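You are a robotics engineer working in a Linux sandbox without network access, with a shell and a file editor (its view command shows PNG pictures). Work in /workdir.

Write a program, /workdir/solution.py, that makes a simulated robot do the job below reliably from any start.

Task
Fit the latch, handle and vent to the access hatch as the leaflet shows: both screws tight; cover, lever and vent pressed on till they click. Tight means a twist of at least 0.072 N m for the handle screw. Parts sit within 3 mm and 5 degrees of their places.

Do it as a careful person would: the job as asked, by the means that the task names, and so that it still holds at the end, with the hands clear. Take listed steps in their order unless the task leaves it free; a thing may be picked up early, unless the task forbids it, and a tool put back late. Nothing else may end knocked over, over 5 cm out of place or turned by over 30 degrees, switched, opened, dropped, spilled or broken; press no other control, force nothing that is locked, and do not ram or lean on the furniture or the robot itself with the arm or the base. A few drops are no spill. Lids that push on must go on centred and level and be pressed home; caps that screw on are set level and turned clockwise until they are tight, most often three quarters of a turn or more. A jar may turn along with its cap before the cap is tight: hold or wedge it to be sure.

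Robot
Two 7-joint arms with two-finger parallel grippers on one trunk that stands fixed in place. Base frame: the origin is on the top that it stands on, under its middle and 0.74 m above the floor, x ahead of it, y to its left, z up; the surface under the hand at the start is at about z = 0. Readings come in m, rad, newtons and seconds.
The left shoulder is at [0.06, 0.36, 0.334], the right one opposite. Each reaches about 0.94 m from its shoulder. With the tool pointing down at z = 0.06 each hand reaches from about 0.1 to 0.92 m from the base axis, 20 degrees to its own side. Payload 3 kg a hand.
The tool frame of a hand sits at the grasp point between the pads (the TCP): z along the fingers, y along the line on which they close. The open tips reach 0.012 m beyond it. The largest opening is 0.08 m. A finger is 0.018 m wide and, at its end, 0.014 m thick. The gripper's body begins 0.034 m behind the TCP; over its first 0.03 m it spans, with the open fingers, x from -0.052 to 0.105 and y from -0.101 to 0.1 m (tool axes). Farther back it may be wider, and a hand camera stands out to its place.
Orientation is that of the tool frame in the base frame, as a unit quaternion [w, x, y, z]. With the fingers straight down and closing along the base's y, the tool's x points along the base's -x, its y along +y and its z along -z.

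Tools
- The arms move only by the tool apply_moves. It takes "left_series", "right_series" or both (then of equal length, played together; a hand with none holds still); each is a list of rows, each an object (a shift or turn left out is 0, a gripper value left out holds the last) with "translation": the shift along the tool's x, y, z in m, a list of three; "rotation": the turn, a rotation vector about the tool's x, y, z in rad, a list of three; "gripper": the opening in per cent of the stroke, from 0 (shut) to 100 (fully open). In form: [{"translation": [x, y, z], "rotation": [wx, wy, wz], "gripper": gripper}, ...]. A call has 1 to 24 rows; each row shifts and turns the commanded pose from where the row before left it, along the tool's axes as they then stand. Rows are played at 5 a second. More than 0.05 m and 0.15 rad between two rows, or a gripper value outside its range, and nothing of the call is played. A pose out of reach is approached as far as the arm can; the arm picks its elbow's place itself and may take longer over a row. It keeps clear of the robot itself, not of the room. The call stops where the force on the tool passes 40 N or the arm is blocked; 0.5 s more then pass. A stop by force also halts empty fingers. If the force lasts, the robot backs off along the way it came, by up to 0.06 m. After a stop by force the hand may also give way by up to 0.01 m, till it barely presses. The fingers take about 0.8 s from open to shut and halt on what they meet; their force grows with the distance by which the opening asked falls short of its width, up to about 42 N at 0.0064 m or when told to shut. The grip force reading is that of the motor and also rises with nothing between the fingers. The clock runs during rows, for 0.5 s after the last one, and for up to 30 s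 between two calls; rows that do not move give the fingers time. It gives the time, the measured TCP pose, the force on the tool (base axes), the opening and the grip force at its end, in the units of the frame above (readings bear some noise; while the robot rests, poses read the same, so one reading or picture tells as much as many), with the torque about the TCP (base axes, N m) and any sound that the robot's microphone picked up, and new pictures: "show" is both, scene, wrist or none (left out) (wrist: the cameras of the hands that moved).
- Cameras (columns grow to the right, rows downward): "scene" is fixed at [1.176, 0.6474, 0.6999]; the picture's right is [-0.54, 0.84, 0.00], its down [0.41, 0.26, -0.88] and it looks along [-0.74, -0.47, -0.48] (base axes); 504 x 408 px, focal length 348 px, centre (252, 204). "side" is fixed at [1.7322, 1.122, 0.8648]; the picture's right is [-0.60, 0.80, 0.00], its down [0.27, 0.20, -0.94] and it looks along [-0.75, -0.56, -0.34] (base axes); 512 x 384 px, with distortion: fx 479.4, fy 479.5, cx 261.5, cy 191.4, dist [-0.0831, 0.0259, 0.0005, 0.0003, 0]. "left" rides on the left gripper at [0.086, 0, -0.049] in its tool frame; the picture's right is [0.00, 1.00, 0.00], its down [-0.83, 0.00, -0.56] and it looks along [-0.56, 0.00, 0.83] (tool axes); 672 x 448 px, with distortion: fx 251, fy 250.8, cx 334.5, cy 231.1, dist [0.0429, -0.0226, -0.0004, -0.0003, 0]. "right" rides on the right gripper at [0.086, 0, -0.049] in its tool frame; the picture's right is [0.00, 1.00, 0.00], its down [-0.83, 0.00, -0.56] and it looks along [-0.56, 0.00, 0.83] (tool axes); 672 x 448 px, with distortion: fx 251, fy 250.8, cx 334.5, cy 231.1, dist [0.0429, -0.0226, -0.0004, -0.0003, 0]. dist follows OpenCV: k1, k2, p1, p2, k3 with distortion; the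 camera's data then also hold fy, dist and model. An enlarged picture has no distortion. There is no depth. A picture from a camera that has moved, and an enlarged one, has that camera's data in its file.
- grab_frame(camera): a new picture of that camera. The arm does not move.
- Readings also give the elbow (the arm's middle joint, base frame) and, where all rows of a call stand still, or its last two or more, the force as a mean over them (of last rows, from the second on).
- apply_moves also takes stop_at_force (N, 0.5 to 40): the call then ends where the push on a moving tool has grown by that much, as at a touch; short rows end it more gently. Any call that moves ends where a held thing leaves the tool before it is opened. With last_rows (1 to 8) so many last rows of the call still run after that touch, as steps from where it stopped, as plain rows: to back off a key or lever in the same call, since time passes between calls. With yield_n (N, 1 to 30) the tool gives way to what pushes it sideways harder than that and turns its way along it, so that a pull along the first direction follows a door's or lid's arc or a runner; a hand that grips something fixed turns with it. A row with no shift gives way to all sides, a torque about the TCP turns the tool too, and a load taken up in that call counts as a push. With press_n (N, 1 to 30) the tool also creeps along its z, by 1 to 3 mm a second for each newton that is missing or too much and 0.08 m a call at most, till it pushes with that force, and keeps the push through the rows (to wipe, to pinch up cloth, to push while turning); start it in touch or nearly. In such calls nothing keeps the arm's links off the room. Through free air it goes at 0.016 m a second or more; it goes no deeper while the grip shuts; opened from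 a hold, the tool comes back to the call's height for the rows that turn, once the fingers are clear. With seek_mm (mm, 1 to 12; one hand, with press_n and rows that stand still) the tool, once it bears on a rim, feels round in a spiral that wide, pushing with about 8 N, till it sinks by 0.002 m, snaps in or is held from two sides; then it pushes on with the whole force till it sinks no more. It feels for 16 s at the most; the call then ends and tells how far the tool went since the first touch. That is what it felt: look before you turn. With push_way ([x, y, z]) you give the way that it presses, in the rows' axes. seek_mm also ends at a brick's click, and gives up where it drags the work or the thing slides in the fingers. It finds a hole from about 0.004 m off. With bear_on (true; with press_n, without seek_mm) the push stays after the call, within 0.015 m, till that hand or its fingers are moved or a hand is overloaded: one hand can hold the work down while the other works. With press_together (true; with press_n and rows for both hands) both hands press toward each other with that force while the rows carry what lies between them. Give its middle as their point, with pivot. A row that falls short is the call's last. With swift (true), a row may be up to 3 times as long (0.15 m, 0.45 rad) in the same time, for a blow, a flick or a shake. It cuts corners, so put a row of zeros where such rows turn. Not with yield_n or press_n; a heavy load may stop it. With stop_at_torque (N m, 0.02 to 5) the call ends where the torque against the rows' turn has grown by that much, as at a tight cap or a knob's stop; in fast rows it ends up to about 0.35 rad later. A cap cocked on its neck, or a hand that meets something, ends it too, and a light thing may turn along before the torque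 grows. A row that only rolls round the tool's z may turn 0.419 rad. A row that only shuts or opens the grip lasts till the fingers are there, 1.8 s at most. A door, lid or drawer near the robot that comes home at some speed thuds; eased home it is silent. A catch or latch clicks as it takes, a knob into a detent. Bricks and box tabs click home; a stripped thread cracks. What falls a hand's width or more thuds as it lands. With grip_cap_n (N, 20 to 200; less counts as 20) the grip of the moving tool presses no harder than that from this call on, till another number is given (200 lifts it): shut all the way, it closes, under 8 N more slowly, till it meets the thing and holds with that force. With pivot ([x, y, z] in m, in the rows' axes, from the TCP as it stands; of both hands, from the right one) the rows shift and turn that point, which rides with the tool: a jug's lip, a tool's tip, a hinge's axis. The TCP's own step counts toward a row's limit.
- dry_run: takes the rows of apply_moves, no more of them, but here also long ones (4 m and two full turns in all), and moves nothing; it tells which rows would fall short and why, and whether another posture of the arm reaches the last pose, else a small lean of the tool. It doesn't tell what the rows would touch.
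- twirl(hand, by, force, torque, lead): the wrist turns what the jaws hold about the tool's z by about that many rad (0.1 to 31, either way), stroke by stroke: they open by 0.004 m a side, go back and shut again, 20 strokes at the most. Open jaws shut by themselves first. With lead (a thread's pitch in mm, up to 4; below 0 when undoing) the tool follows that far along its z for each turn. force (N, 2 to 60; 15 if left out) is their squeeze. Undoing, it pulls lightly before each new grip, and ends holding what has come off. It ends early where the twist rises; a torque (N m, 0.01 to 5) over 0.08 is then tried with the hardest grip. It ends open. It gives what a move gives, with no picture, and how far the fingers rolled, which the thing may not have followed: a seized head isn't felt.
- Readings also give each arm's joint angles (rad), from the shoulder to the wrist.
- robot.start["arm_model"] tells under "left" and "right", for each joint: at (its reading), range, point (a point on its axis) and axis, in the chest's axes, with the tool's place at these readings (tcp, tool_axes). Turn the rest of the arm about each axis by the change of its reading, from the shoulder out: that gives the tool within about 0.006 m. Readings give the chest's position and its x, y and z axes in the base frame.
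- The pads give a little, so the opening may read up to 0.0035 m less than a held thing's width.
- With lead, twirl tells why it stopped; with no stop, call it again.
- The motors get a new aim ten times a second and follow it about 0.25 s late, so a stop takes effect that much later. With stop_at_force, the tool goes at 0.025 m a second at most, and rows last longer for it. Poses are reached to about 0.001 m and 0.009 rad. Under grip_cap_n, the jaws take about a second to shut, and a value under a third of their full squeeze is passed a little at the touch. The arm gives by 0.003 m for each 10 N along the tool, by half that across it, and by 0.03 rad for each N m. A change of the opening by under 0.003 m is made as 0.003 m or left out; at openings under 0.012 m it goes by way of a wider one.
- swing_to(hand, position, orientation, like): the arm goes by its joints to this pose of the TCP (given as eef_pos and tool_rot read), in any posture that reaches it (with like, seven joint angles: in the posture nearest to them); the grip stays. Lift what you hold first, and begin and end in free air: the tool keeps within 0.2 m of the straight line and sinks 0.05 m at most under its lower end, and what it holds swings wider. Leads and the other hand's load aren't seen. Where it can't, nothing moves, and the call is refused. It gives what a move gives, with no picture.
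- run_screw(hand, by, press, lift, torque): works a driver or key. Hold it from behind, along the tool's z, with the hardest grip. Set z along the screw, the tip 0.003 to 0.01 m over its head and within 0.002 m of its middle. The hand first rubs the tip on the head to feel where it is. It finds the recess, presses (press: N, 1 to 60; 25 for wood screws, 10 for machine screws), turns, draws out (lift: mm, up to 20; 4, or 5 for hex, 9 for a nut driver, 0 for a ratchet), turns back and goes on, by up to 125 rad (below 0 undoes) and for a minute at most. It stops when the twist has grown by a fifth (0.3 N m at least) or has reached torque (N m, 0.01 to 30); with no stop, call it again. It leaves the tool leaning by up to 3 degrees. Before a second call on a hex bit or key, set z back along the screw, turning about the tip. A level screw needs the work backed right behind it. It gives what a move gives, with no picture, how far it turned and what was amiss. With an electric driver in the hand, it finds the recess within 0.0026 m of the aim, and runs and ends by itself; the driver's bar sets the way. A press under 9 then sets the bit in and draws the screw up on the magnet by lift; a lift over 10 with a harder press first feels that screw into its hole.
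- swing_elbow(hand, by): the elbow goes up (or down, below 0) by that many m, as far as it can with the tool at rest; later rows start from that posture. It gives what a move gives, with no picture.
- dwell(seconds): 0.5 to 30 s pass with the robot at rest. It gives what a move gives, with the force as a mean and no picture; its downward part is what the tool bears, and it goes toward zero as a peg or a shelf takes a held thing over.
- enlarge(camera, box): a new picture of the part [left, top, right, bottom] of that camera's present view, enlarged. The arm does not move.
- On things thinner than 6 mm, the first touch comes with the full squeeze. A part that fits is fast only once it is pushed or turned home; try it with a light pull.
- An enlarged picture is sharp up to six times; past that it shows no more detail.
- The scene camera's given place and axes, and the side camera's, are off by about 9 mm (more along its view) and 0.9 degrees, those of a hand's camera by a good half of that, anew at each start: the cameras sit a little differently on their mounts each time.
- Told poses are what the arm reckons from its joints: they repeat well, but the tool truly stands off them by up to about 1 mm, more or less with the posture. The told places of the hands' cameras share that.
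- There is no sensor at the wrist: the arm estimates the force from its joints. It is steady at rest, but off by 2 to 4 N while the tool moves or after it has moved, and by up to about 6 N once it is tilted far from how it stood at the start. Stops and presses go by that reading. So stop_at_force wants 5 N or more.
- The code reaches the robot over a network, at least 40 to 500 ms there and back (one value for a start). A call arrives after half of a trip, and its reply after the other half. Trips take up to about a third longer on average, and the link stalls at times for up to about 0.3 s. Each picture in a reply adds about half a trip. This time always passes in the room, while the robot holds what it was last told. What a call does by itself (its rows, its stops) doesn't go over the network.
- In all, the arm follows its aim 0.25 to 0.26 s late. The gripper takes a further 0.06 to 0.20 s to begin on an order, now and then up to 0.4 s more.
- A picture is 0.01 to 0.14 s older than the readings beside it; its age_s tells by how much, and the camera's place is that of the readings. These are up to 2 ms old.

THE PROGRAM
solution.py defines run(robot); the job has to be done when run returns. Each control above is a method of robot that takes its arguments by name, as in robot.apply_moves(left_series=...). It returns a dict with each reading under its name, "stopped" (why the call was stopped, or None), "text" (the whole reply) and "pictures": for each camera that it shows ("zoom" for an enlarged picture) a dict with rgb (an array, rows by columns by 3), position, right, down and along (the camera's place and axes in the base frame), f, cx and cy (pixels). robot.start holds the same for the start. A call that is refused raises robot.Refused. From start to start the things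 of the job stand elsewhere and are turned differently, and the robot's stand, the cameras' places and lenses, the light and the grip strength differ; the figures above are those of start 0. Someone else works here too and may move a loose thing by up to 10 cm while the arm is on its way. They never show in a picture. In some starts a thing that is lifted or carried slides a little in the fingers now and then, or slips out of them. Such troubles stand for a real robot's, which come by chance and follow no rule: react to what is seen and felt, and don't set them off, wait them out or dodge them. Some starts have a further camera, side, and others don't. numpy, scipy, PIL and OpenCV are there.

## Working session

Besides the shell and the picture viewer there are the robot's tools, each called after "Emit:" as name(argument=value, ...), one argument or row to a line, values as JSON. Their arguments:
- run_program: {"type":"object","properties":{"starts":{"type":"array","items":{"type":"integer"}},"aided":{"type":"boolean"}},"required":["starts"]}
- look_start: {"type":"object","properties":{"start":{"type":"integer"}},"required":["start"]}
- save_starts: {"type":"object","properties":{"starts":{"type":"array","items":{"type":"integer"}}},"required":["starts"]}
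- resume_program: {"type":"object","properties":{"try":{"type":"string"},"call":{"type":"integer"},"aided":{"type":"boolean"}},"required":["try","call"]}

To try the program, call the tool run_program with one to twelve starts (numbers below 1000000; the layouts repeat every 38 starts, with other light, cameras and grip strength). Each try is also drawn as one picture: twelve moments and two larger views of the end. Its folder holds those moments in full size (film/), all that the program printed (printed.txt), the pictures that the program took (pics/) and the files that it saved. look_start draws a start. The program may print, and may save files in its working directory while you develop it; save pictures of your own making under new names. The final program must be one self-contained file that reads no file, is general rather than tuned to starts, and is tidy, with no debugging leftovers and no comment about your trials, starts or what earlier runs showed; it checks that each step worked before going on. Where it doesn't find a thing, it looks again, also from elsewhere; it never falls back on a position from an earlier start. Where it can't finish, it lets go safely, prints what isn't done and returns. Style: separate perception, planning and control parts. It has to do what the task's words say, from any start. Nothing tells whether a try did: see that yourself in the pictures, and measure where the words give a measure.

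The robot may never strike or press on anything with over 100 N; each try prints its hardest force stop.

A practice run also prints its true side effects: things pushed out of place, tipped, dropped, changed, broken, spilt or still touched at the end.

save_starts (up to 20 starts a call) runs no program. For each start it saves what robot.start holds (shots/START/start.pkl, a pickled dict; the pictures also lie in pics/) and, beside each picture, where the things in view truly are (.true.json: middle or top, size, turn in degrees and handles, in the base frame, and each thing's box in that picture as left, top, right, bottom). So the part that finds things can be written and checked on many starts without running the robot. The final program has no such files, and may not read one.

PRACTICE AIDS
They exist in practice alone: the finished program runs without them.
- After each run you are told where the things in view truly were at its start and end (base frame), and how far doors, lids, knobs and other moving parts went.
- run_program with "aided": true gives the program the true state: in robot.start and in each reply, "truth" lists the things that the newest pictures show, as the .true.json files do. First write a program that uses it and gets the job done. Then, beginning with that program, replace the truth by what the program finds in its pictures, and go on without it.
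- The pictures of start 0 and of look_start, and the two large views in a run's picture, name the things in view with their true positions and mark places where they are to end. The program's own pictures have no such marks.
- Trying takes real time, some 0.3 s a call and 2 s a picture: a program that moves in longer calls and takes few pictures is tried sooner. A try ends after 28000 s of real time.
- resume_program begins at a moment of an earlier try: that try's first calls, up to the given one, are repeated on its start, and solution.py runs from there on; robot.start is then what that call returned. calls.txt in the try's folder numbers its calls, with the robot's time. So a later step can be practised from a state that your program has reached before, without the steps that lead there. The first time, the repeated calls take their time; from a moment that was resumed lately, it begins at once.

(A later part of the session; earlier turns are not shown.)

View /workdir/pics/m.png

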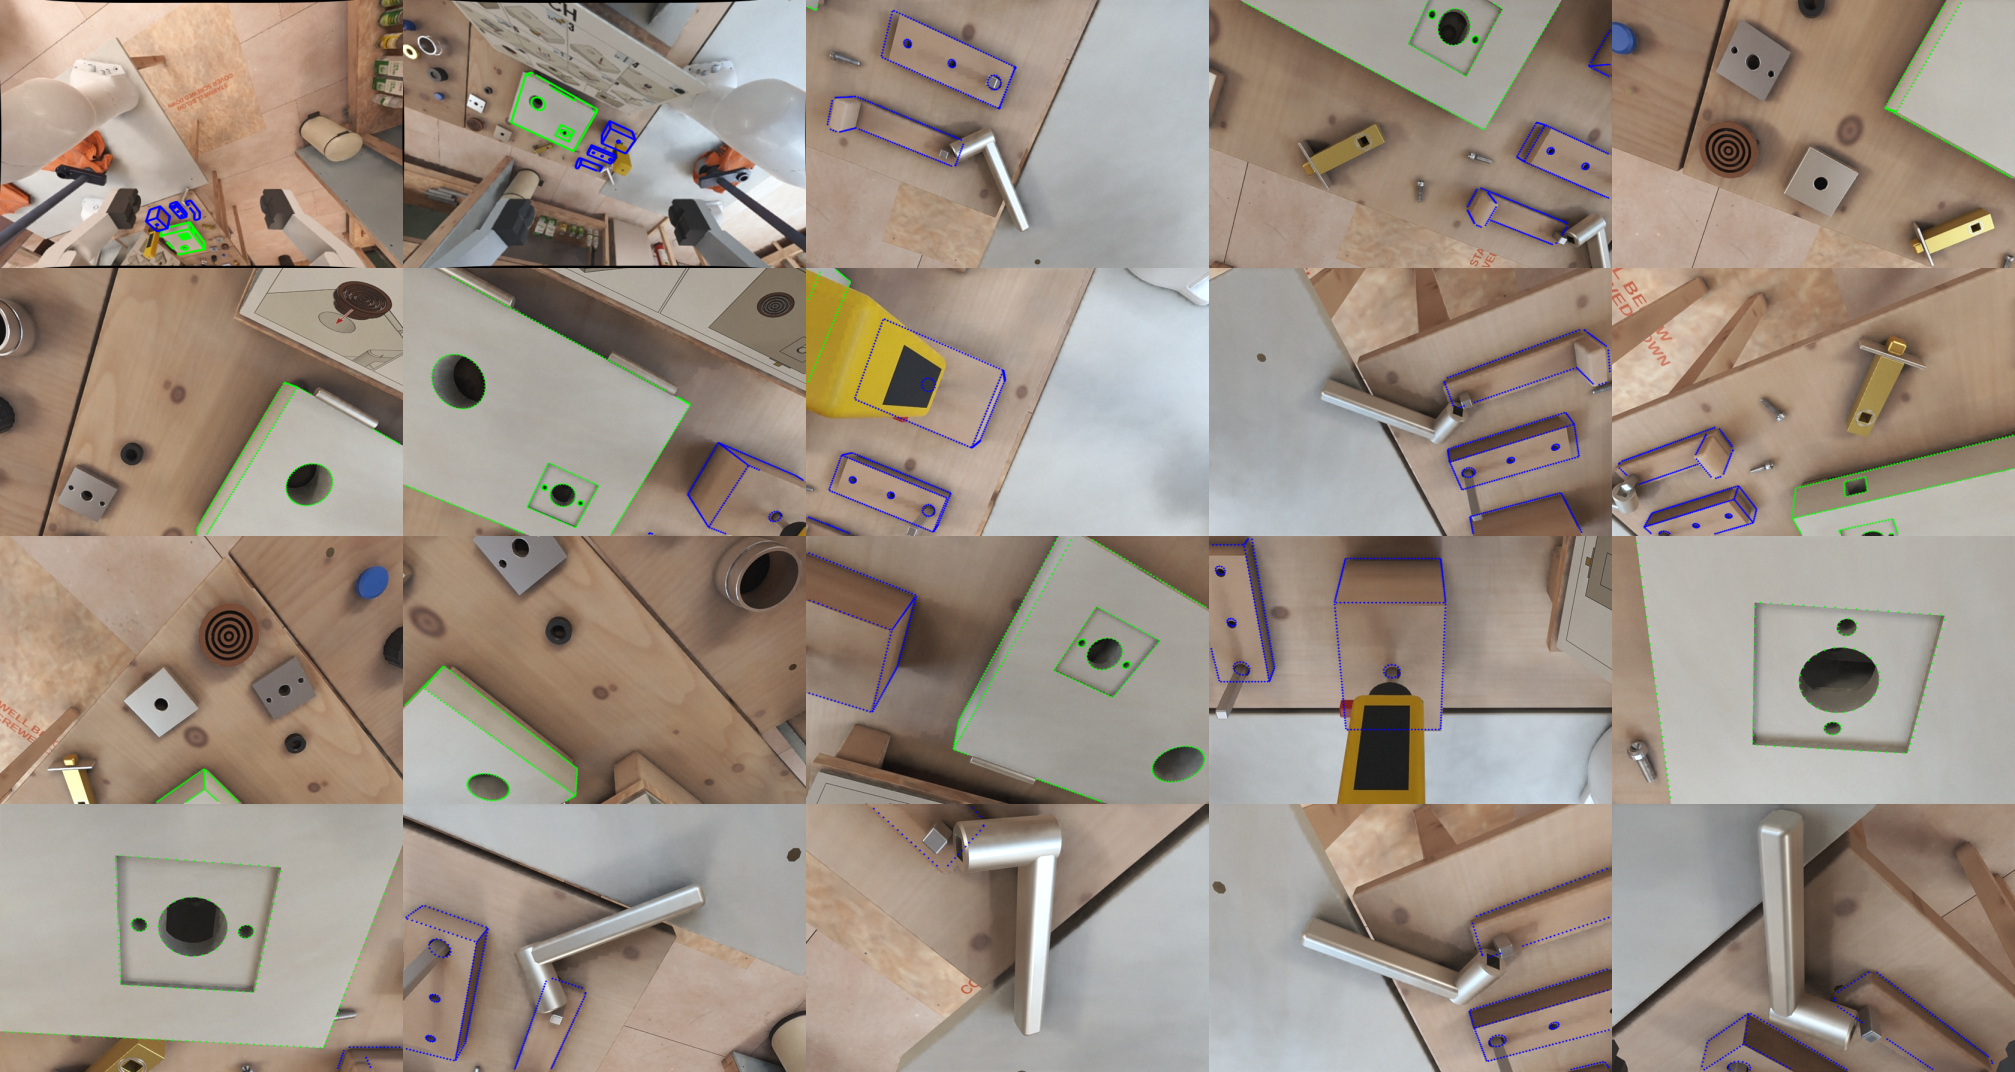

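Emit:
run_program(
  starts=[39,40,41,42,43,45,46,47,48,49,50,51],
  aided=true,
)

```text
start 39: the program ran to its end; ended at 76 s after 45 calls; force stops 0; side effects: none; picture: runs/021_start39/film.png
truly, at the start (base frame, m): access hatch middle [0.509, 0.083, 0.029], turned 173.0 degrees; tubular latch middle [0.735, 0.059, 0.009], turned 43.0 degrees; square spindle middle [0.261, 0.212, 0.04], turned 180.0 degrees; spring cassette middle [0.514, 0.27, 0.005], turned -87.0 degrees; inner rose plate middle [0.725, 0.212, 0.005], turned 127.0 degrees; handle screw middle [0.446, 0.263, 0.003], turned -37.0 degrees; handle screw middle [0.486, 0.334, 0.003], turned 179.0 degrees; rose cover middle [0.683, 0.307, 0.008], turned -154.0 degrees; lever handle middle [0.309, 0.312, 0.021], turned 158.0 degrees; round vent middle [0.79, 0.322, 0.011], turned -47.0 degrees; access hatch leaflet middle [0.528, -0.114, 0.203], turned 180.0 degrees; heating manifold leaflet middle [0.522, -0.331, 0.203], turned 0.0 degrees; trim sleeve middle [0.93, 0.07, 0.021], turned 180.0 degrees; electric cross screwdriver middle [0.293, 0.091, 0.159], turned 180.0 degrees; flow knob middle [0.93, 0.16, 0.013], turned 180.0 degrees; diverter cartridge middle [1.005, 0.051, 0.034], turned 180.0 degrees
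truly, at the end (base frame, m): access hatch middle [0.509, 0.083, 0.029], turned 173.0 degrees; tubular latch middle [0.735, 0.059, 0.009], turned 43.0 degrees; square spindle middle [0.261, 0.212, 0.04], turned 180.0 degrees; spring cassette middle [0.514, 0.27, 0.005], turned -87.0 degrees; inner rose plate middle [0.725, 0.212, 0.005], turned 127.0 degrees; rose cover middle [0.683, 0.307, 0.008], turned -154.0 degrees; lever handle middle [0.309, 0.312, 0.021], turned 158.0 degrees; round vent middle [0.79, 0.322, 0.011], turned -47.0 degrees; electric cross screwdriver middle [0.293, 0.091, 0.159], turned 180.0 degrees; heating manifold leaflet middle [0.522, -0.331, 0.203], turned 0.0 degrees
truly, parts that move: way bar (green end pushed in: it drives in; red: o slides from -5 (shut) to 5 (open) mm: 5 at the start, 5 to 5 on the way, 5 at the end; electric cross screwdriver shaft turns from 0 (shut) to 360 (open) degrees: -0 at the start, -0 to -0 on the way, -0 at the end
{'left': 8, 'right': 5}
mount (array([ 0.03, -1.62,  0.94]), array([ 0.1 ,  0.55, -0.02])) 0.8973999047250611
screws 2

start 40: the program ran to its end; ended at 64 s after 45 calls; force stops 0; side effects: none; picture: runs/021_start40/film.png
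truly, at the start (base frame, m): access hatch middle [0.513, 0.138, 0.029], turned 7.0 degrees; tubular latch middle [0.562, 0.313, 0.009], turned 3.0 degrees; square spindle middle [0.261, 0.262, 0.04], turned 180.0 degrees; spring cassette middle [0.501, 0.302, 0.005], turned -83.0 degrees; inner rose plate middle [0.717, 0.165, 0.005], turned -79.0 degrees; handle screw middle [0.489, 0.346, 0.003], turned 150.0 degrees; handle screw middle [0.47, 0.379, 0.003], turned 112.0 degrees; rose cover middle [0.668, 0.331, 0.008], turned -156.0 degrees; lever handle middle [0.243, 0.213, 0.01], turned 165.0 degrees; round vent middle [0.774, 0.292, 0.011], turned 23.0 degrees; access hatch leaflet middle [0.528, -0.064, 0.203], turned 180.0 degrees; electric cross screwdriver middle [0.293, 0.141, 0.159], turned 180.0 degrees; heating manifold leaflet middle [0.522, -0.281, 0.203], turned 0.0 degrees
truly, at the end (base frame, m): access hatch middle [0.513, 0.138, 0.029], turned 7.0 degrees; tubular latch middle [0.562, 0.313, 0.009], turned 3.0 degrees; square spindle middle [0.261, 0.262, 0.04], turned 180.0 degrees; spring cassette middle [0.501, 0.302, 0.005], turned -83.0 degrees; inner rose plate middle [0.717, 0.165, 0.005], turned -79.0 degrees; rose cover middle [0.668, 0.331, 0.008], turned -156.0 degrees; lever handle middle [0.243, 0.213, 0.01], turned 165.0 degrees; round vent middle [0.774, 0.292, 0.011], turned 23.0 degrees; electric cross screwdriver middle [0.293, 0.141, 0.159], turned 180.0 degrees; way bar (green end pushed in: it drives in; red: o middle [0.293, 0.146, 0.108], slid to 0.005 (shut -0.005, open 0.005); electric cross screwdriver shaft middle [0.293, 0.14, 0.055], turned to -0.0 degrees (shut 0.0, open 360.0); access hatch leaflet middle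 [0.528, -0.064, 0.203], turned 180.0 degrees
truly, parts that move: electric cross screwdriver shaft turns from 0 (shut) to 360 (open) degrees: -0 at the start, -0 to -0 on the way, -0 at the end; way bar (green end pushed in: it drives in; red: o slides from -5 (shut) to 5 (open) mm: 5 at the start, 5 to 5 on the way, 5 at the end
{'left': 8, 'right': 4}
mount (array([ 1.  , -2.88,  0.66]), array([ 0.18,  0.02, -0.11])) 0.9105005407965209
screws 2

start 41: the program ran to its end; ended at 73 s after 46 calls; force stops 0; side effects: none; picture: runs/021_start41/film.png
truly, at the start (base frame, m): access hatch middle [0.467, 0.084, 0.029], turned 9.0 degrees; tubular latch middle [0.556, 0.259, 0.009], turned -98.0 degrees; square spindle middle [0.211, 0.212, 0.04], turned 180.0 degrees; spring cassette middle [0.437, 0.301, 0.005], turned -27.0 degrees; inner rose plate middle [0.679, 0.074, 0.005], turned -158.0 degrees; handle screw middle [0.37, 0.275, 0.003], turned -154.0 degrees; rose cover middle [0.732, 0.298, 0.008], turned -153.0 degrees; lever handle middle [0.255, 0.245, 0.022], turned -91.0 degrees; round vent middle [0.713, 0.189, 0.011], turned 6.0 degrees; access hatch leaflet middle [0.479, -0.12, 0.203], turned -179.0 degrees; electric cross screwdriver middle [0.243, 0.091, 0.159], turned 180.0 degrees; heating manifold leaflet middle [0.472, -0.331, 0.203], turned 0.0 degrees
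truly, at the end (base frame, m): access hatch middle [0.467, 0.084, 0.029], turned 9.0 degrees; tubular latch middle [0.556, 0.259, 0.009], turned -98.0 degrees; square spindle middle [0.211, 0.212, 0.04], turned 180.0 degrees; spring cassette middle [0.437, 0.301, 0.005], turned -27.0 degrees; inner rose plate middle [0.679, 0.074, 0.005], turned -158.0 degrees; handle screw middle [0.204, 0.295, 0.003], turned -48.0 degrees; handle screw middle [0.37, 0.275, 0.003], turned -154.0 degrees; rose cover middle [0.732, 0.298, 0.008], turned -153.0 degrees; lever handle middle [0.255, 0.245, 0.022], turned -91.0 degrees; round vent middle [0.713, 0.189, 0.011], turned 6.0 degrees; electric cross screwdriver middle [0.243, 0.091, 0.159], turned 180.0 degrees; heating manifold leaflet middle [0.472, -0.331, 0.203], turned 0.0 degrees; access hatch leaflet middle [0.479, -0.12, 0.203], turned -179.0 degrees
truly, parts that move: way bar (green end pushed in: it drives in; red: o slides from -5 (shut) to 5 (open) mm: 5 at the start, 5 to 5 on the way, 5 at the end; electric cross screwdriver shaft turns from 0 (shut) to 360 (open) degrees: -0 at the start, -0 to -0 on the way, -0 at the end
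{'left': 8, 'right': 6}
mount (array([ 0.1 ,  2.45, -3.  ]), array([-0.55, -0.74, -0.06])) 0.8628727888493671
screws 2

start 42: the program ran to its end; ended at 73 s after 49 calls; force stops 0; side effects: none; picture: runs/021_start42/film.png
truly, at the start (base frame, m): access hatch middle [0.577, 0.132, 0.029], turned -177.0 degrees; tubular latch middle [0.482, 0.304, 0.009], turned -57.0 degrees; square spindle middle [0.311, 0.212, 0.04], turned 180.0 degrees; spring cassette middle [0.75, 0.153, 0.005], turned 142.0 degrees; inner rose plate middle [0.844, 0.068, 0.005], turned -52.0 degrees; handle screw middle [0.57, 0.266, 0.003], turned -58.0 degrees; rose cover middle [0.663, 0.293, 0.008], turned -4.0 degrees; lever handle middle [0.256, 0.278, 0.01], turned 125.0 degrees; round vent middle [0.763, 0.233, 0.011], turned 173.0 degrees; access hatch leaflet middle [0.578, -0.114, 0.203], turned 180.0 degrees; electric cross screwdriver middle [0.343, 0.091, 0.159], turned 180.0 degrees; heating manifold leaflet middle [0.572, -0.331, 0.203], turned 0.0 degrees
truly, at the end (base frame, m): access hatch middle [0.577, 0.132, 0.029], turned -177.0 degrees; tubular latch middle [0.482, 0.304, 0.009], turned -57.0 degrees; square spindle middle [0.311, 0.212, 0.04], turned 180.0 degrees; spring cassette middle [0.75, 0.153, 0.005], turned 142.0 degrees; inner rose plate middle [0.844, 0.068, 0.005], turned -52.0 degrees; rose cover middle [0.663, 0.293, 0.008], turned -4.0 degrees; lever handle middle [0.256, 0.278, 0.01], turned 125.0 degrees; round vent middle [0.763, 0.233, 0.011], turned 173.0 degrees; electric cross screwdriver middle [0.343, 0.091, 0.159], turned 180.0 degrees; access hatch leaflet middle [0.578, -0.114, 0.203], turned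 180.0 degrees
truly, parts that move: way bar (green end pushed in: it drives in; red: o slides from -5 (shut) to 5 (open) mm: 5 at the start, 5 to 5 on the way, 5 at the end; electric cross screwdriver shaft turns from 0 (shut) to 360 (open) degrees: -0 at the start, -0 to -0 on the way, -0 at the end
{'left': 7, 'right': 5}
mount (array([-0.41,  4.15, -1.31]), array([ 0.01, -0.23, -0.29])) 0.9245946842454331
screws 2

start 43: the program ran to its end; ended at 59 s after 44 calls; force stops 0; side effects: none; picture: runs/021_start43/film.png
truly, at the start (base frame, m): access hatch middle [0.559, 0.108, 0.029], turned -178.0 degrees; tubular latch middle [0.619, 0.274, 0.009], turned 59.0 degrees; square spindle middle [0.311, 0.212, 0.04], turned 180.0 degrees; spring cassette middle [0.759, 0.11, 0.005], turned 63.0 degrees; inner rose plate middle [0.515, 0.29, 0.005], turned 135.0 degrees; handle screw middle [0.362, 0.166, 0.003], turned 113.0 degrees; handle screw middle [0.301, 0.339, 0.003], turned 65.0 degrees; rose cover middle [0.821, 0.209, 0.008], turned 37.0 degrees; lever handle middle [0.405, 0.284, 0.023], turned -90.0 degrees; round vent middle [0.796, 0.033, 0.011], turned 83.0 degrees; access hatch leaflet middle [0.578, -0.114, 0.203], turned 180.0 degrees; electric cross screwdriver middle [0.343, 0.091, 0.159], turned 180.0 degrees; way bar (green end pushed in: it drives in; red: o middle [0.343, 0.096, 0.108], slid to 0.005 (shut -0.005, open 0.005); electric cross screwdriver shaft middle [0.343, 0.09, 0.055], turned to -0.0 degrees (shut 0.0, open 360.0); heating manifold leaflet middle [0.572, -0.331, 0.203], turned 0.0 degrees
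truly, at the end (base frame, m): access hatch middle [0.559, 0.108, 0.029], turned -178.0 degrees; tubular latch middle [0.619, 0.274, 0.009], turned 59.0 degrees; square spindle middle [0.311, 0.212, 0.04], turned 180.0 degrees; spring cassette middle [0.759, 0.11, 0.005], turned 63.0 degrees; inner rose plate middle [0.515, 0.29, 0.005], turned 135.0 degrees; handle screw middle [0.362, 0.166, 0.003], turned 113.0 degrees; rose cover middle [0.821, 0.209, 0.008], turned 37.0 degrees; lever handle middle [0.405, 0.284, 0.023], turned -90.0 degrees; round vent middle [0.796, 0.033, 0.011], turned 83.0 degrees; electric cross screwdriver middle [0.343, 0.091, 0.159], turned 180.0 degrees
truly, parts that move: way bar (green end pushed in: it drives in; red: o slides from -5 (shut) to 5 (open) mm: 5 at the start, 5 to 5 on the way, 5 at the end; electric cross screwdriver shaft turns from 0 (shut) to 360 (open) degrees: -0 at the start, -0 to -0 on the way, -0 at the end
{'left': 7, 'right': 5}
mount (array([  0.79,  -0.17, -10.71]), array([-0.06,  0.66,  0.3 ])) 0.9243231679411922
screws 2

start 45: the program ran to its end; ended at 77 s after 47 calls; force stops 0; side effects: none; picture: runs/021_start45/film.png
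truly, at the start (base frame, m): access hatch middle [0.53, 0.104, 0.029], turned -180.0 degrees; tubular latch middle [0.57, 0.27, 0.009], turned -2.0 degrees; square spindle middle [0.261, 0.212, 0.04], turned 180.0 degrees; spring cassette middle [0.693, 0.016, 0.005], turned -145.0 degrees; inner rose plate middle [0.717, 0.17, 0.005], turned 174.0 degrees; handle screw middle [0.295, 0.321, 0.003], turned 135.0 degrees; handle screw middle [0.428, 0.313, 0.003], turned -119.0 degrees; rose cover middle [0.695, 0.251, 0.008], turned 180.0 degrees; lever handle middle [0.406, 0.26, 0.01], turned 177.0 degrees; round vent middle [0.79, 0.271, 0.011], turned -166.0 degrees; access hatch leaflet middle [0.528, -0.114, 0.203], turned 180.0 degrees; electric cross screwdriver middle [0.293, 0.091, 0.159], turned 180.0 degrees; heating manifold leaflet middle [0.522, -0.331, 0.203], turned 0.0 degrees
truly, at the end (base frame, m): access hatch middle [0.53, 0.104, 0.029], turned -180.0 degrees; tubular latch middle [0.57, 0.27, 0.009], turned -2.0 degrees; square spindle middle [0.261, 0.212, 0.04], turned 180.0 degrees; spring cassette middle [0.693, 0.016, 0.005], turned -145.0 degrees; inner rose plate middle [0.717, 0.17, 0.005], turned 174.0 degrees; handle screw middle [0.428, 0.313, 0.003], turned -119.0 degrees; rose cover middle [0.695, 0.251, 0.008], turned 180.0 degrees; lever handle middle [0.406, 0.26, 0.01], turned 177.0 degrees; round vent middle [0.79, 0.271, 0.011], turned -166.0 degrees; electric cross screwdriver middle [0.293, 0.091, 0.159], turned 180.0 degrees; heating manifold leaflet middle [0.522, -0.331, 0.203], turned 0.0 degrees; access hatch leaflet middle [0.528, -0.114, 0.203], turned 180.0 degrees
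truly, parts that move: way bar (green end pushed in: it drives in; red: o slides from -5 (shut) to 5 (open) mm: 5 at the start, 5 to 5 on the way, 5 at the end; electric cross screwdriver shaft turns from 0 (shut) to 360 (open) degrees: -0 at the start, -0 to -0 on the way, -0 at the end
{'left': 8, 'right': 5}
mount (array([-2.83, -0.63, -7.09]), array([-0.4 ,  0.23, -0.4 ])) 0.9107079596943013
screws 2

start 46: the program ran to its end; ended at 79 s after 46 calls; force stops 0; side effects: none; picture: runs/021_start46/film.png
truly, at the start (base frame, m): access hatch middle [0.523, -0.445, 0.029], turned 137.0 degrees; tubular latch middle [0.683, -0.353, 0.009], turned 28.0 degrees; square spindle middle [0.405, -0.176, 0.04], turned 135.0 degrees; spring cassette middle [0.64, -0.633, 0.005], turned -139.0 degrees; inner rose plate middle [0.721, -0.505, 0.005], turned -154.0 degrees; handle screw middle [0.371, -0.222, 0.003], turned -88.0 degrees; handle screw middle [0.647, -0.279, 0.003], turned 74.0 degrees; rose cover middle [0.769, -0.43, 0.008], turned 120.0 degrees; lever handle middle [0.45, -0.082, 0.01], turned -31.0 degrees; round vent middle [0.834, -0.518, 0.011], turned -73.0 degrees; access hatch leaflet middle [0.364, -0.595, 0.203], turned 135.0 degrees; heating manifold leaflet middle [0.206, -0.745, 0.203], turned -45.0 degrees; electric cross screwdriver middle [0.342, -0.284, 0.159], turned 135.0 degrees; way bar (green end pushed in: it drives in; red: o middle [0.346, -0.281, 0.108], slid to 0.005 (shut -0.005, open 0.005); electric cross screwdriver shaft middle [0.342, -0.285, 0.055], turned to -0.0 degrees (shut 0.0, open 360.0)
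truly, at the end (base frame, m): access hatch middle [0.523, -0.445, 0.029], turned 137.0 degrees; tubular latch middle [0.683, -0.353, 0.009], turned 28.0 degrees; square spindle middle [0.405, -0.176, 0.04], turned 135.0 degrees; spring cassette middle [0.64, -0.633, 0.005], turned -139.0 degrees; inner rose plate middle [0.721, -0.505, 0.005], turned -154.0 degrees; handle screw middle [0.371, -0.222, 0.003], turned -88.0 degrees; handle screw middle [0.647, -0.279, 0.003], turned 74.0 degrees; rose cover middle [0.769, -0.43, 0.008], turned 120.0 degrees; lever handle middle [0.45, -0.082, 0.01], turned -31.0 degrees; round vent middle [0.834, -0.518, 0.011], turned -73.0 degrees; way bar (green end pushed in: it drives in; red: o middle [0.346, -0.281, 0.108], slid to 0.005 (shut -0.005, open 0.005); electric cross screwdriver middle [0.342, -0.284, 0.159], turned 135.0 degrees; electric cross screwdriver shaft middle [0.342, -0.285, 0.055], turned to -0.0 degrees (shut 0.0, open 360.0)
truly, parts that move: way bar (green end pushed in: it drives in; red: o slides from -5 (shut) to 5 (open) mm: 5 at the start, 5 to 5 on the way, 5 at the end; electric cross screwdriver shaft turns from 0 (shut) to 360 (open) degrees: -0 at the start, -0 to -0 on the way, -0 at the end
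{'left': 3, 'right': 9}
mount (array([  5.64,  -0.41, -17.04]), array([-0.34,  0.79, -0.37])) 0.49041630883854354
screws 2

start 47: the program ran to its end; ended at 52 s after 44 calls; force stops 0; side effects: none; picture: runs/021_start47/film.png
truly, at the start (base frame, m): access hatch middle [0.558, 0.077, 0.029], turned 174.0 degrees; tubular latch middle [0.516, 0.277, 0.009], turned -85.0 degrees; square spindle middle [0.261, 0.212, 0.04], turned 180.0 degrees; spring cassette middle [0.612, 0.288, 0.005], turned -168.0 degrees; inner rose plate middle [0.739, 0.189, 0.005], turned -89.0 degrees; handle screw middle [0.4, 0.25, 0.003], turned 82.0 degrees; handle screw middle [0.236, 0.324, 0.003], turned 143.0 degrees; rose cover middle [0.782, 0.066, 0.008], turned 91.0 degrees; lever handle middle [0.334, 0.293, 0.034], turned -90.0 degrees; round vent middle [0.789, 0.29, 0.011], turned 48.0 degrees; access hatch leaflet middle [0.526, -0.111, 0.203], turned -180.0 degrees; electric cross screwdriver middle [0.293, 0.091, 0.159], turned 180.0 degrees; way bar (green end pushed in: it drives in; red: o middle [0.293, 0.096, 0.108], slid to 0.005 (shut -0.005, open 0.005); heating manifold leaflet middle [0.522, -0.331, 0.203], turned 0.0 degrees; electric cross screwdriver shaft middle [0.293, 0.09, 0.055], turned to -0.0 degrees (shut 0.0, open 360.0)
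truly, at the end (base frame, m): access hatch middle [0.558, 0.077, 0.029], turned 174.0 degrees; tubular latch middle [0.516, 0.277, 0.009], turned -85.0 degrees; square spindle middle [0.261, 0.212, 0.04], turned 180.0 degrees; spring cassette middle [0.612, 0.288, 0.005], turned -168.0 degrees; inner rose plate middle [0.739, 0.189, 0.005], turned -89.0 degrees; handle screw middle [0.4, 0.25, 0.003], turned 82.0 degrees; handle screw middle [0.236, 0.324, 0.003], turned 143.0 degrees; rose cover middle [0.782, 0.066, 0.008], turned 91.0 degrees; lever handle middle [0.334, 0.293, 0.034], turned -90.0 degrees; round vent middle [0.789, 0.29, 0.011], turned 48.0 degrees; electric cross screwdriver middle [0.293, 0.091, 0.159], turned 180.0 degrees; access hatch leaflet middle [0.526, -0.111, 0.203], turned -180.0 degrees; heating manifold leaflet middle [0.522, -0.331, 0.203], turned 0.0 degrees
truly, parts that move: way bar (green end pushed in: it drives in; red: o slides from -5 (shut) to 5 (open) mm: 5 at the start, 5 to 5 on the way, 5 at the end; electric cross screwdriver shaft turns from 0 (shut) to 360 (open) degrees: -0 at the start, -0 to -0 on the way, -0 at the end
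{'left': 8, 'right': 5}
mount (array([-0.24,  3.68,  2.64]), array([ 0.43, -0.45,  0.13])) 0.8947725276062447
screws 2

start 48: the program ran to its end; ended at 91 s after 53 calls; force stops 0; side effects: none; picture: runs/021_start48/film.png
truly, at the start (base frame, m): access hatch middle [0.528, 0.176, 0.029], turned 177.0 degrees; tubular latch middle [0.438, 0.37, 0.009], turned -22.0 degrees; square spindle middle [0.261, 0.262, 0.04], turned 180.0 degrees; spring cassette middle [0.801, 0.297, 0.005], turned 17.0 degrees; inner rose plate middle [0.735, 0.269, 0.005], turned -79.0 degrees; handle screw middle [0.544, 0.341, 0.003], turned 101.0 degrees; handle screw middle [0.532, 0.309, 0.003], turned 87.0 degrees; rose cover middle [0.62, 0.35, 0.008], turned 39.0 degrees; lever handle middle [0.264, 0.333, 0.017], turned -111.0 degrees; round vent middle [0.725, 0.134, 0.011], turned 172.0 degrees; access hatch leaflet middle [0.528, -0.066, 0.203], turned 179.0 degrees; electric cross screwdriver middle [0.293, 0.141, 0.159], turned 180.0 degrees; way bar (green end pushed in: it drives in; red: o middle [0.293, 0.146, 0.108], slid to 0.005 (shut -0.005, open 0.005); heating manifold leaflet middle [0.522, -0.281, 0.203], turned 0.0 degrees; electric cross screwdriver shaft middle [0.293, 0.14, 0.055], turned to -0.0 degrees (shut 0.0, open 360.0); trim sleeve middle [0.93, 0.12, 0.021], turned -180.0 degrees
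truly, at the end (base frame, m): access hatch middle [0.528, 0.176, 0.029], turned 177.0 degrees; tubular latch middle [0.438, 0.37, 0.009], turned -22.0 degrees; square spindle middle [0.261, 0.262, 0.04], turned 180.0 degrees; spring cassette middle [0.801, 0.297, 0.005], turned 17.0 degrees; inner rose plate middle [0.735, 0.269, 0.005], turned -79.0 degrees; rose cover middle [0.62, 0.35, 0.008], turned 39.0 degrees; lever handle middle [0.264, 0.333, 0.017], turned -111.0 degrees; round vent middle [0.725, 0.134, 0.011], turned 172.0 degrees; electric cross screwdriver middle [0.293, 0.141, 0.159], turned 180.0 degrees; access hatch leaflet middle [0.527, -0.068, 0.203], turned 179.0 degrees
truly, parts that move: way bar (green end pushed in: it drives in; red: o slides from -5 (shut) to 5 (open) mm: 5 at the start, 5 to 5 on the way, 5 at the end; electric cross screwdriver shaft turns from 0 (shut) to 360 (open) degrees: -0 at the start, -0 to -0 on the way, -0 at the end
{'left': 8, 'right': 4}
mount (array([ -2.92,  -3.7 , -14.74]), array([-0.18, -0.07, -0.17])) 0.9090547412312138
screws 2

start 49: the program ran to its end; ended at 53 s after 44 calls; force stops 0; side effects: none; picture: runs/021_start49/film.png
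truly, at the start (base frame, m): access hatch middle [0.528, 0.11, 0.029], turned 180.0 degrees; tubular latch middle [0.573, 0.315, 0.009], turned -139.0 degrees; square spindle middle [0.261, 0.212, 0.04], turned 180.0 degrees; spring cassette middle [0.688, 0.207, 0.005], turned -165.0 degrees; inner rose plate middle [0.768, 0.088, 0.005], turned 101.0 degrees; handle screw middle [0.526, 0.232, 0.003], turned -176.0 degrees; handle screw middle [0.461, 0.251, 0.003], turned 163.0 degrees; rose cover middle [0.764, 0.197, 0.008], turned 18.0 degrees; lever handle middle [0.39, 0.339, 0.022], turned 94.0 degrees; round vent middle [0.708, 0.293, 0.011], turned 10.0 degrees; access hatch leaflet middle [0.528, -0.114, 0.203], turned 180.0 degrees; heating manifold leaflet middle [0.522, -0.331, 0.203], turned 0.0 degrees; electric cross screwdriver middle [0.293, 0.091, 0.159], turned 180.0 degrees; way bar (green end pushed in: it drives in; red: o middle [0.293, 0.096, 0.108], slid to 0.005 (shut -0.005, open 0.005)
truly, at the end (base frame, m): access hatch middle [0.528, 0.11, 0.029], turned 180.0 degrees; tubular latch middle [0.573, 0.315, 0.009], turned -139.0 degrees; square spindle middle [0.261, 0.212, 0.04], turned 180.0 degrees; spring cassette middle [0.688, 0.207, 0.005], turned -165.0 degrees; inner rose plate middle [0.768, 0.088, 0.005], turned 101.0 degrees; rose cover middle [0.764, 0.197, 0.008], turned 18.0 degrees; lever handle middle [0.39, 0.339, 0.022], turned 94.0 degrees; round vent middle [0.708, 0.293, 0.011], turned 10.0 degrees; way bar (green end pushed in: it drives in; red: o middle [0.293, 0.096, 0.108], slid to 0.005 (shut -0.005, open 0.005); electric cross screwdriver middle [0.293, 0.091, 0.159], turned 180.0 degrees; access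 hatch leaflet middle [0.528, -0.114, 0.203], turned 180.0 degrees; heating manifold leaflet middle [0.522, -0.331, 0.203], turned 0.0 degrees
truly, parts that move: way bar (green end pushed in: it drives in; red: o slides from -5 (shut) to 5 (open) mm: 5 at the start, 5 to 5 on the way, 5 at the end; electric cross screwdriver shaft turns from 0 (shut) to 360 (open) degrees: -0 at the start, -0 to -0 on the way, -0 at the end
{'left': 8, 'right': 5}
mount (array([ 2.33, -2.44, -8.56]), array([0.09, 0.45, 0.23])) 0.9349053256799134
screws 2

start 50: the program ran to its end; ended at 66 s after 45 calls; force stops 0; side effects: none; picture: runs/021_start50/film.png
truly, at the start (base frame, m): access hatch middle [0.517, 0.104, 0.029], turned 177.0 degrees; tubular latch middle [0.525, 0.288, 0.009], turned 40.0 degrees; square spindle middle [0.261, 0.212, 0.04], turned 180.0 degrees; spring cassette middle [0.81, 0.22, 0.005], turned -17.0 degrees; inner rose plate middle [0.737, 0.135, 0.005], turned 3.0 degrees; handle screw middle [0.439, 0.292, 0.003], turned 143.0 degrees; handle screw middle [0.449, 0.242, 0.003], turned 136.0 degrees; rose cover middle [0.661, 0.26, 0.008], turned -94.0 degrees; lever handle middle [0.334, 0.293, 0.034], turned -90.0 degrees; round vent middle [0.792, 0.282, 0.011], turned -180.0 degrees; access hatch leaflet middle [0.528, -0.114, 0.203], turned 180.0 degrees; electric cross screwdriver middle [0.293, 0.091, 0.159], turned 180.0 degrees; heating manifold leaflet middle [0.522, -0.331, 0.203], turned 0.0 degrees
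truly, at the end (base frame, m): access hatch middle [0.517, 0.104, 0.029], turned 177.0 degrees; tubular latch middle [0.525, 0.288, 0.009], turned 40.0 degrees; square spindle middle [0.261, 0.212, 0.04], turned 180.0 degrees; spring cassette middle [0.81, 0.22, 0.005], turned -17.0 degrees; inner rose plate middle [0.737, 0.135, 0.005], turned 3.0 degrees; rose cover middle [0.661, 0.26, 0.008], turned -94.0 degrees; lever handle middle [0.334, 0.293, 0.034], turned -90.0 degrees; round vent middle [0.792, 0.282, 0.011], turned -180.0 degrees; electric cross screwdriver middle [0.293, 0.091, 0.159], turned 180.0 degrees; heating manifold leaflet middle [0.522, -0.331, 0.203], turned 0.0 degrees
truly, parts that move: way bar (green end pushed in: it drives in; red: o slides from -5 (shut) to 5 (open) mm: 5 at the start, 5 to 5 on the way, 5 at the end; electric cross screwdriver shaft turns from 0 (shut) to 360 (open) degrees: -0 at the start, -0 to -0 on the way, -0 at the end
{'left': 8, 'right': 5}
mount (array([2.28, 4.28, 2.58]), array([0.03, 0.36, 0.19])) 0.8909280633849406
screws 2

start 51: the program ran to its end; ended at 86 s after 49 calls; force stops 0; side effects: none; picture: runs/021_start51/film.png
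truly, at the start (base frame, m): access hatch middle [0.6, 0.125, 0.029], turned -178.0 degrees; tubular latch middle [0.665, 0.296, 0.009], turned -180.0 degrees; square spindle middle [0.311, 0.212, 0.04], turned 180.0 degrees; spring cassette middle [0.539, 0.311, 0.005], turned -159.0 degrees; inner rose plate middle [0.787, 0.109, 0.005], turned 69.0 degrees; handle screw middle [0.404, 0.168, 0.003], turned 37.0 degrees; rose cover middle [0.76, 0.295, 0.008], turned -177.0 degrees; lever handle middle [0.276, 0.322, 0.01], turned -155.0 degrees; round vent middle [0.788, 0.201, 0.011], turned -19.0 degrees; access hatch leaflet middle [0.578, -0.114, 0.203], turned 180.0 degrees; heating manifold leaflet middle [0.572, -0.331, 0.203], turned 0.0 degrees; electric cross screwdriver middle [0.343, 0.091, 0.159], turned 180.0 degrees
truly, at the end (base frame, m): access hatch middle [0.6, 0.125, 0.029], turned -178.0 degrees; tubular latch middle [0.665, 0.296, 0.009], turned -180.0 degrees; square spindle middle [0.311, 0.212, 0.04], turned 180.0 degrees; spring cassette middle [0.539, 0.311, 0.005], turned -159.0 degrees; inner rose plate middle [0.787, 0.109, 0.005], turned 69.0 degrees; rose cover middle [0.76, 0.295, 0.008], turned -177.0 degrees; lever handle middle [0.276, 0.322, 0.01], turned -155.0 degrees; round vent middle [0.788, 0.201, 0.011], turned -19.0 degrees; electric cross screwdriver middle [0.343, 0.091, 0.159], turned 180.0 degrees
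truly, parts that move: way bar (green end pushed in: it drives in; red: o slides from -5 (shut) to 5 (open) mm: 5 at the start, 5 to 5 on the way, 5 at the end; electric cross screwdriver shaft turns from 0 (shut) to 360 (open) degrees: -0 at the start, -0 to -0 on the way, -0 at the end
{'left': 7, 'right': 5}
mount (array([1.3 , 4.63, 0.96]), array([0.35, 0.28, 0.48])) 0.8799439301200831
screws 2
```

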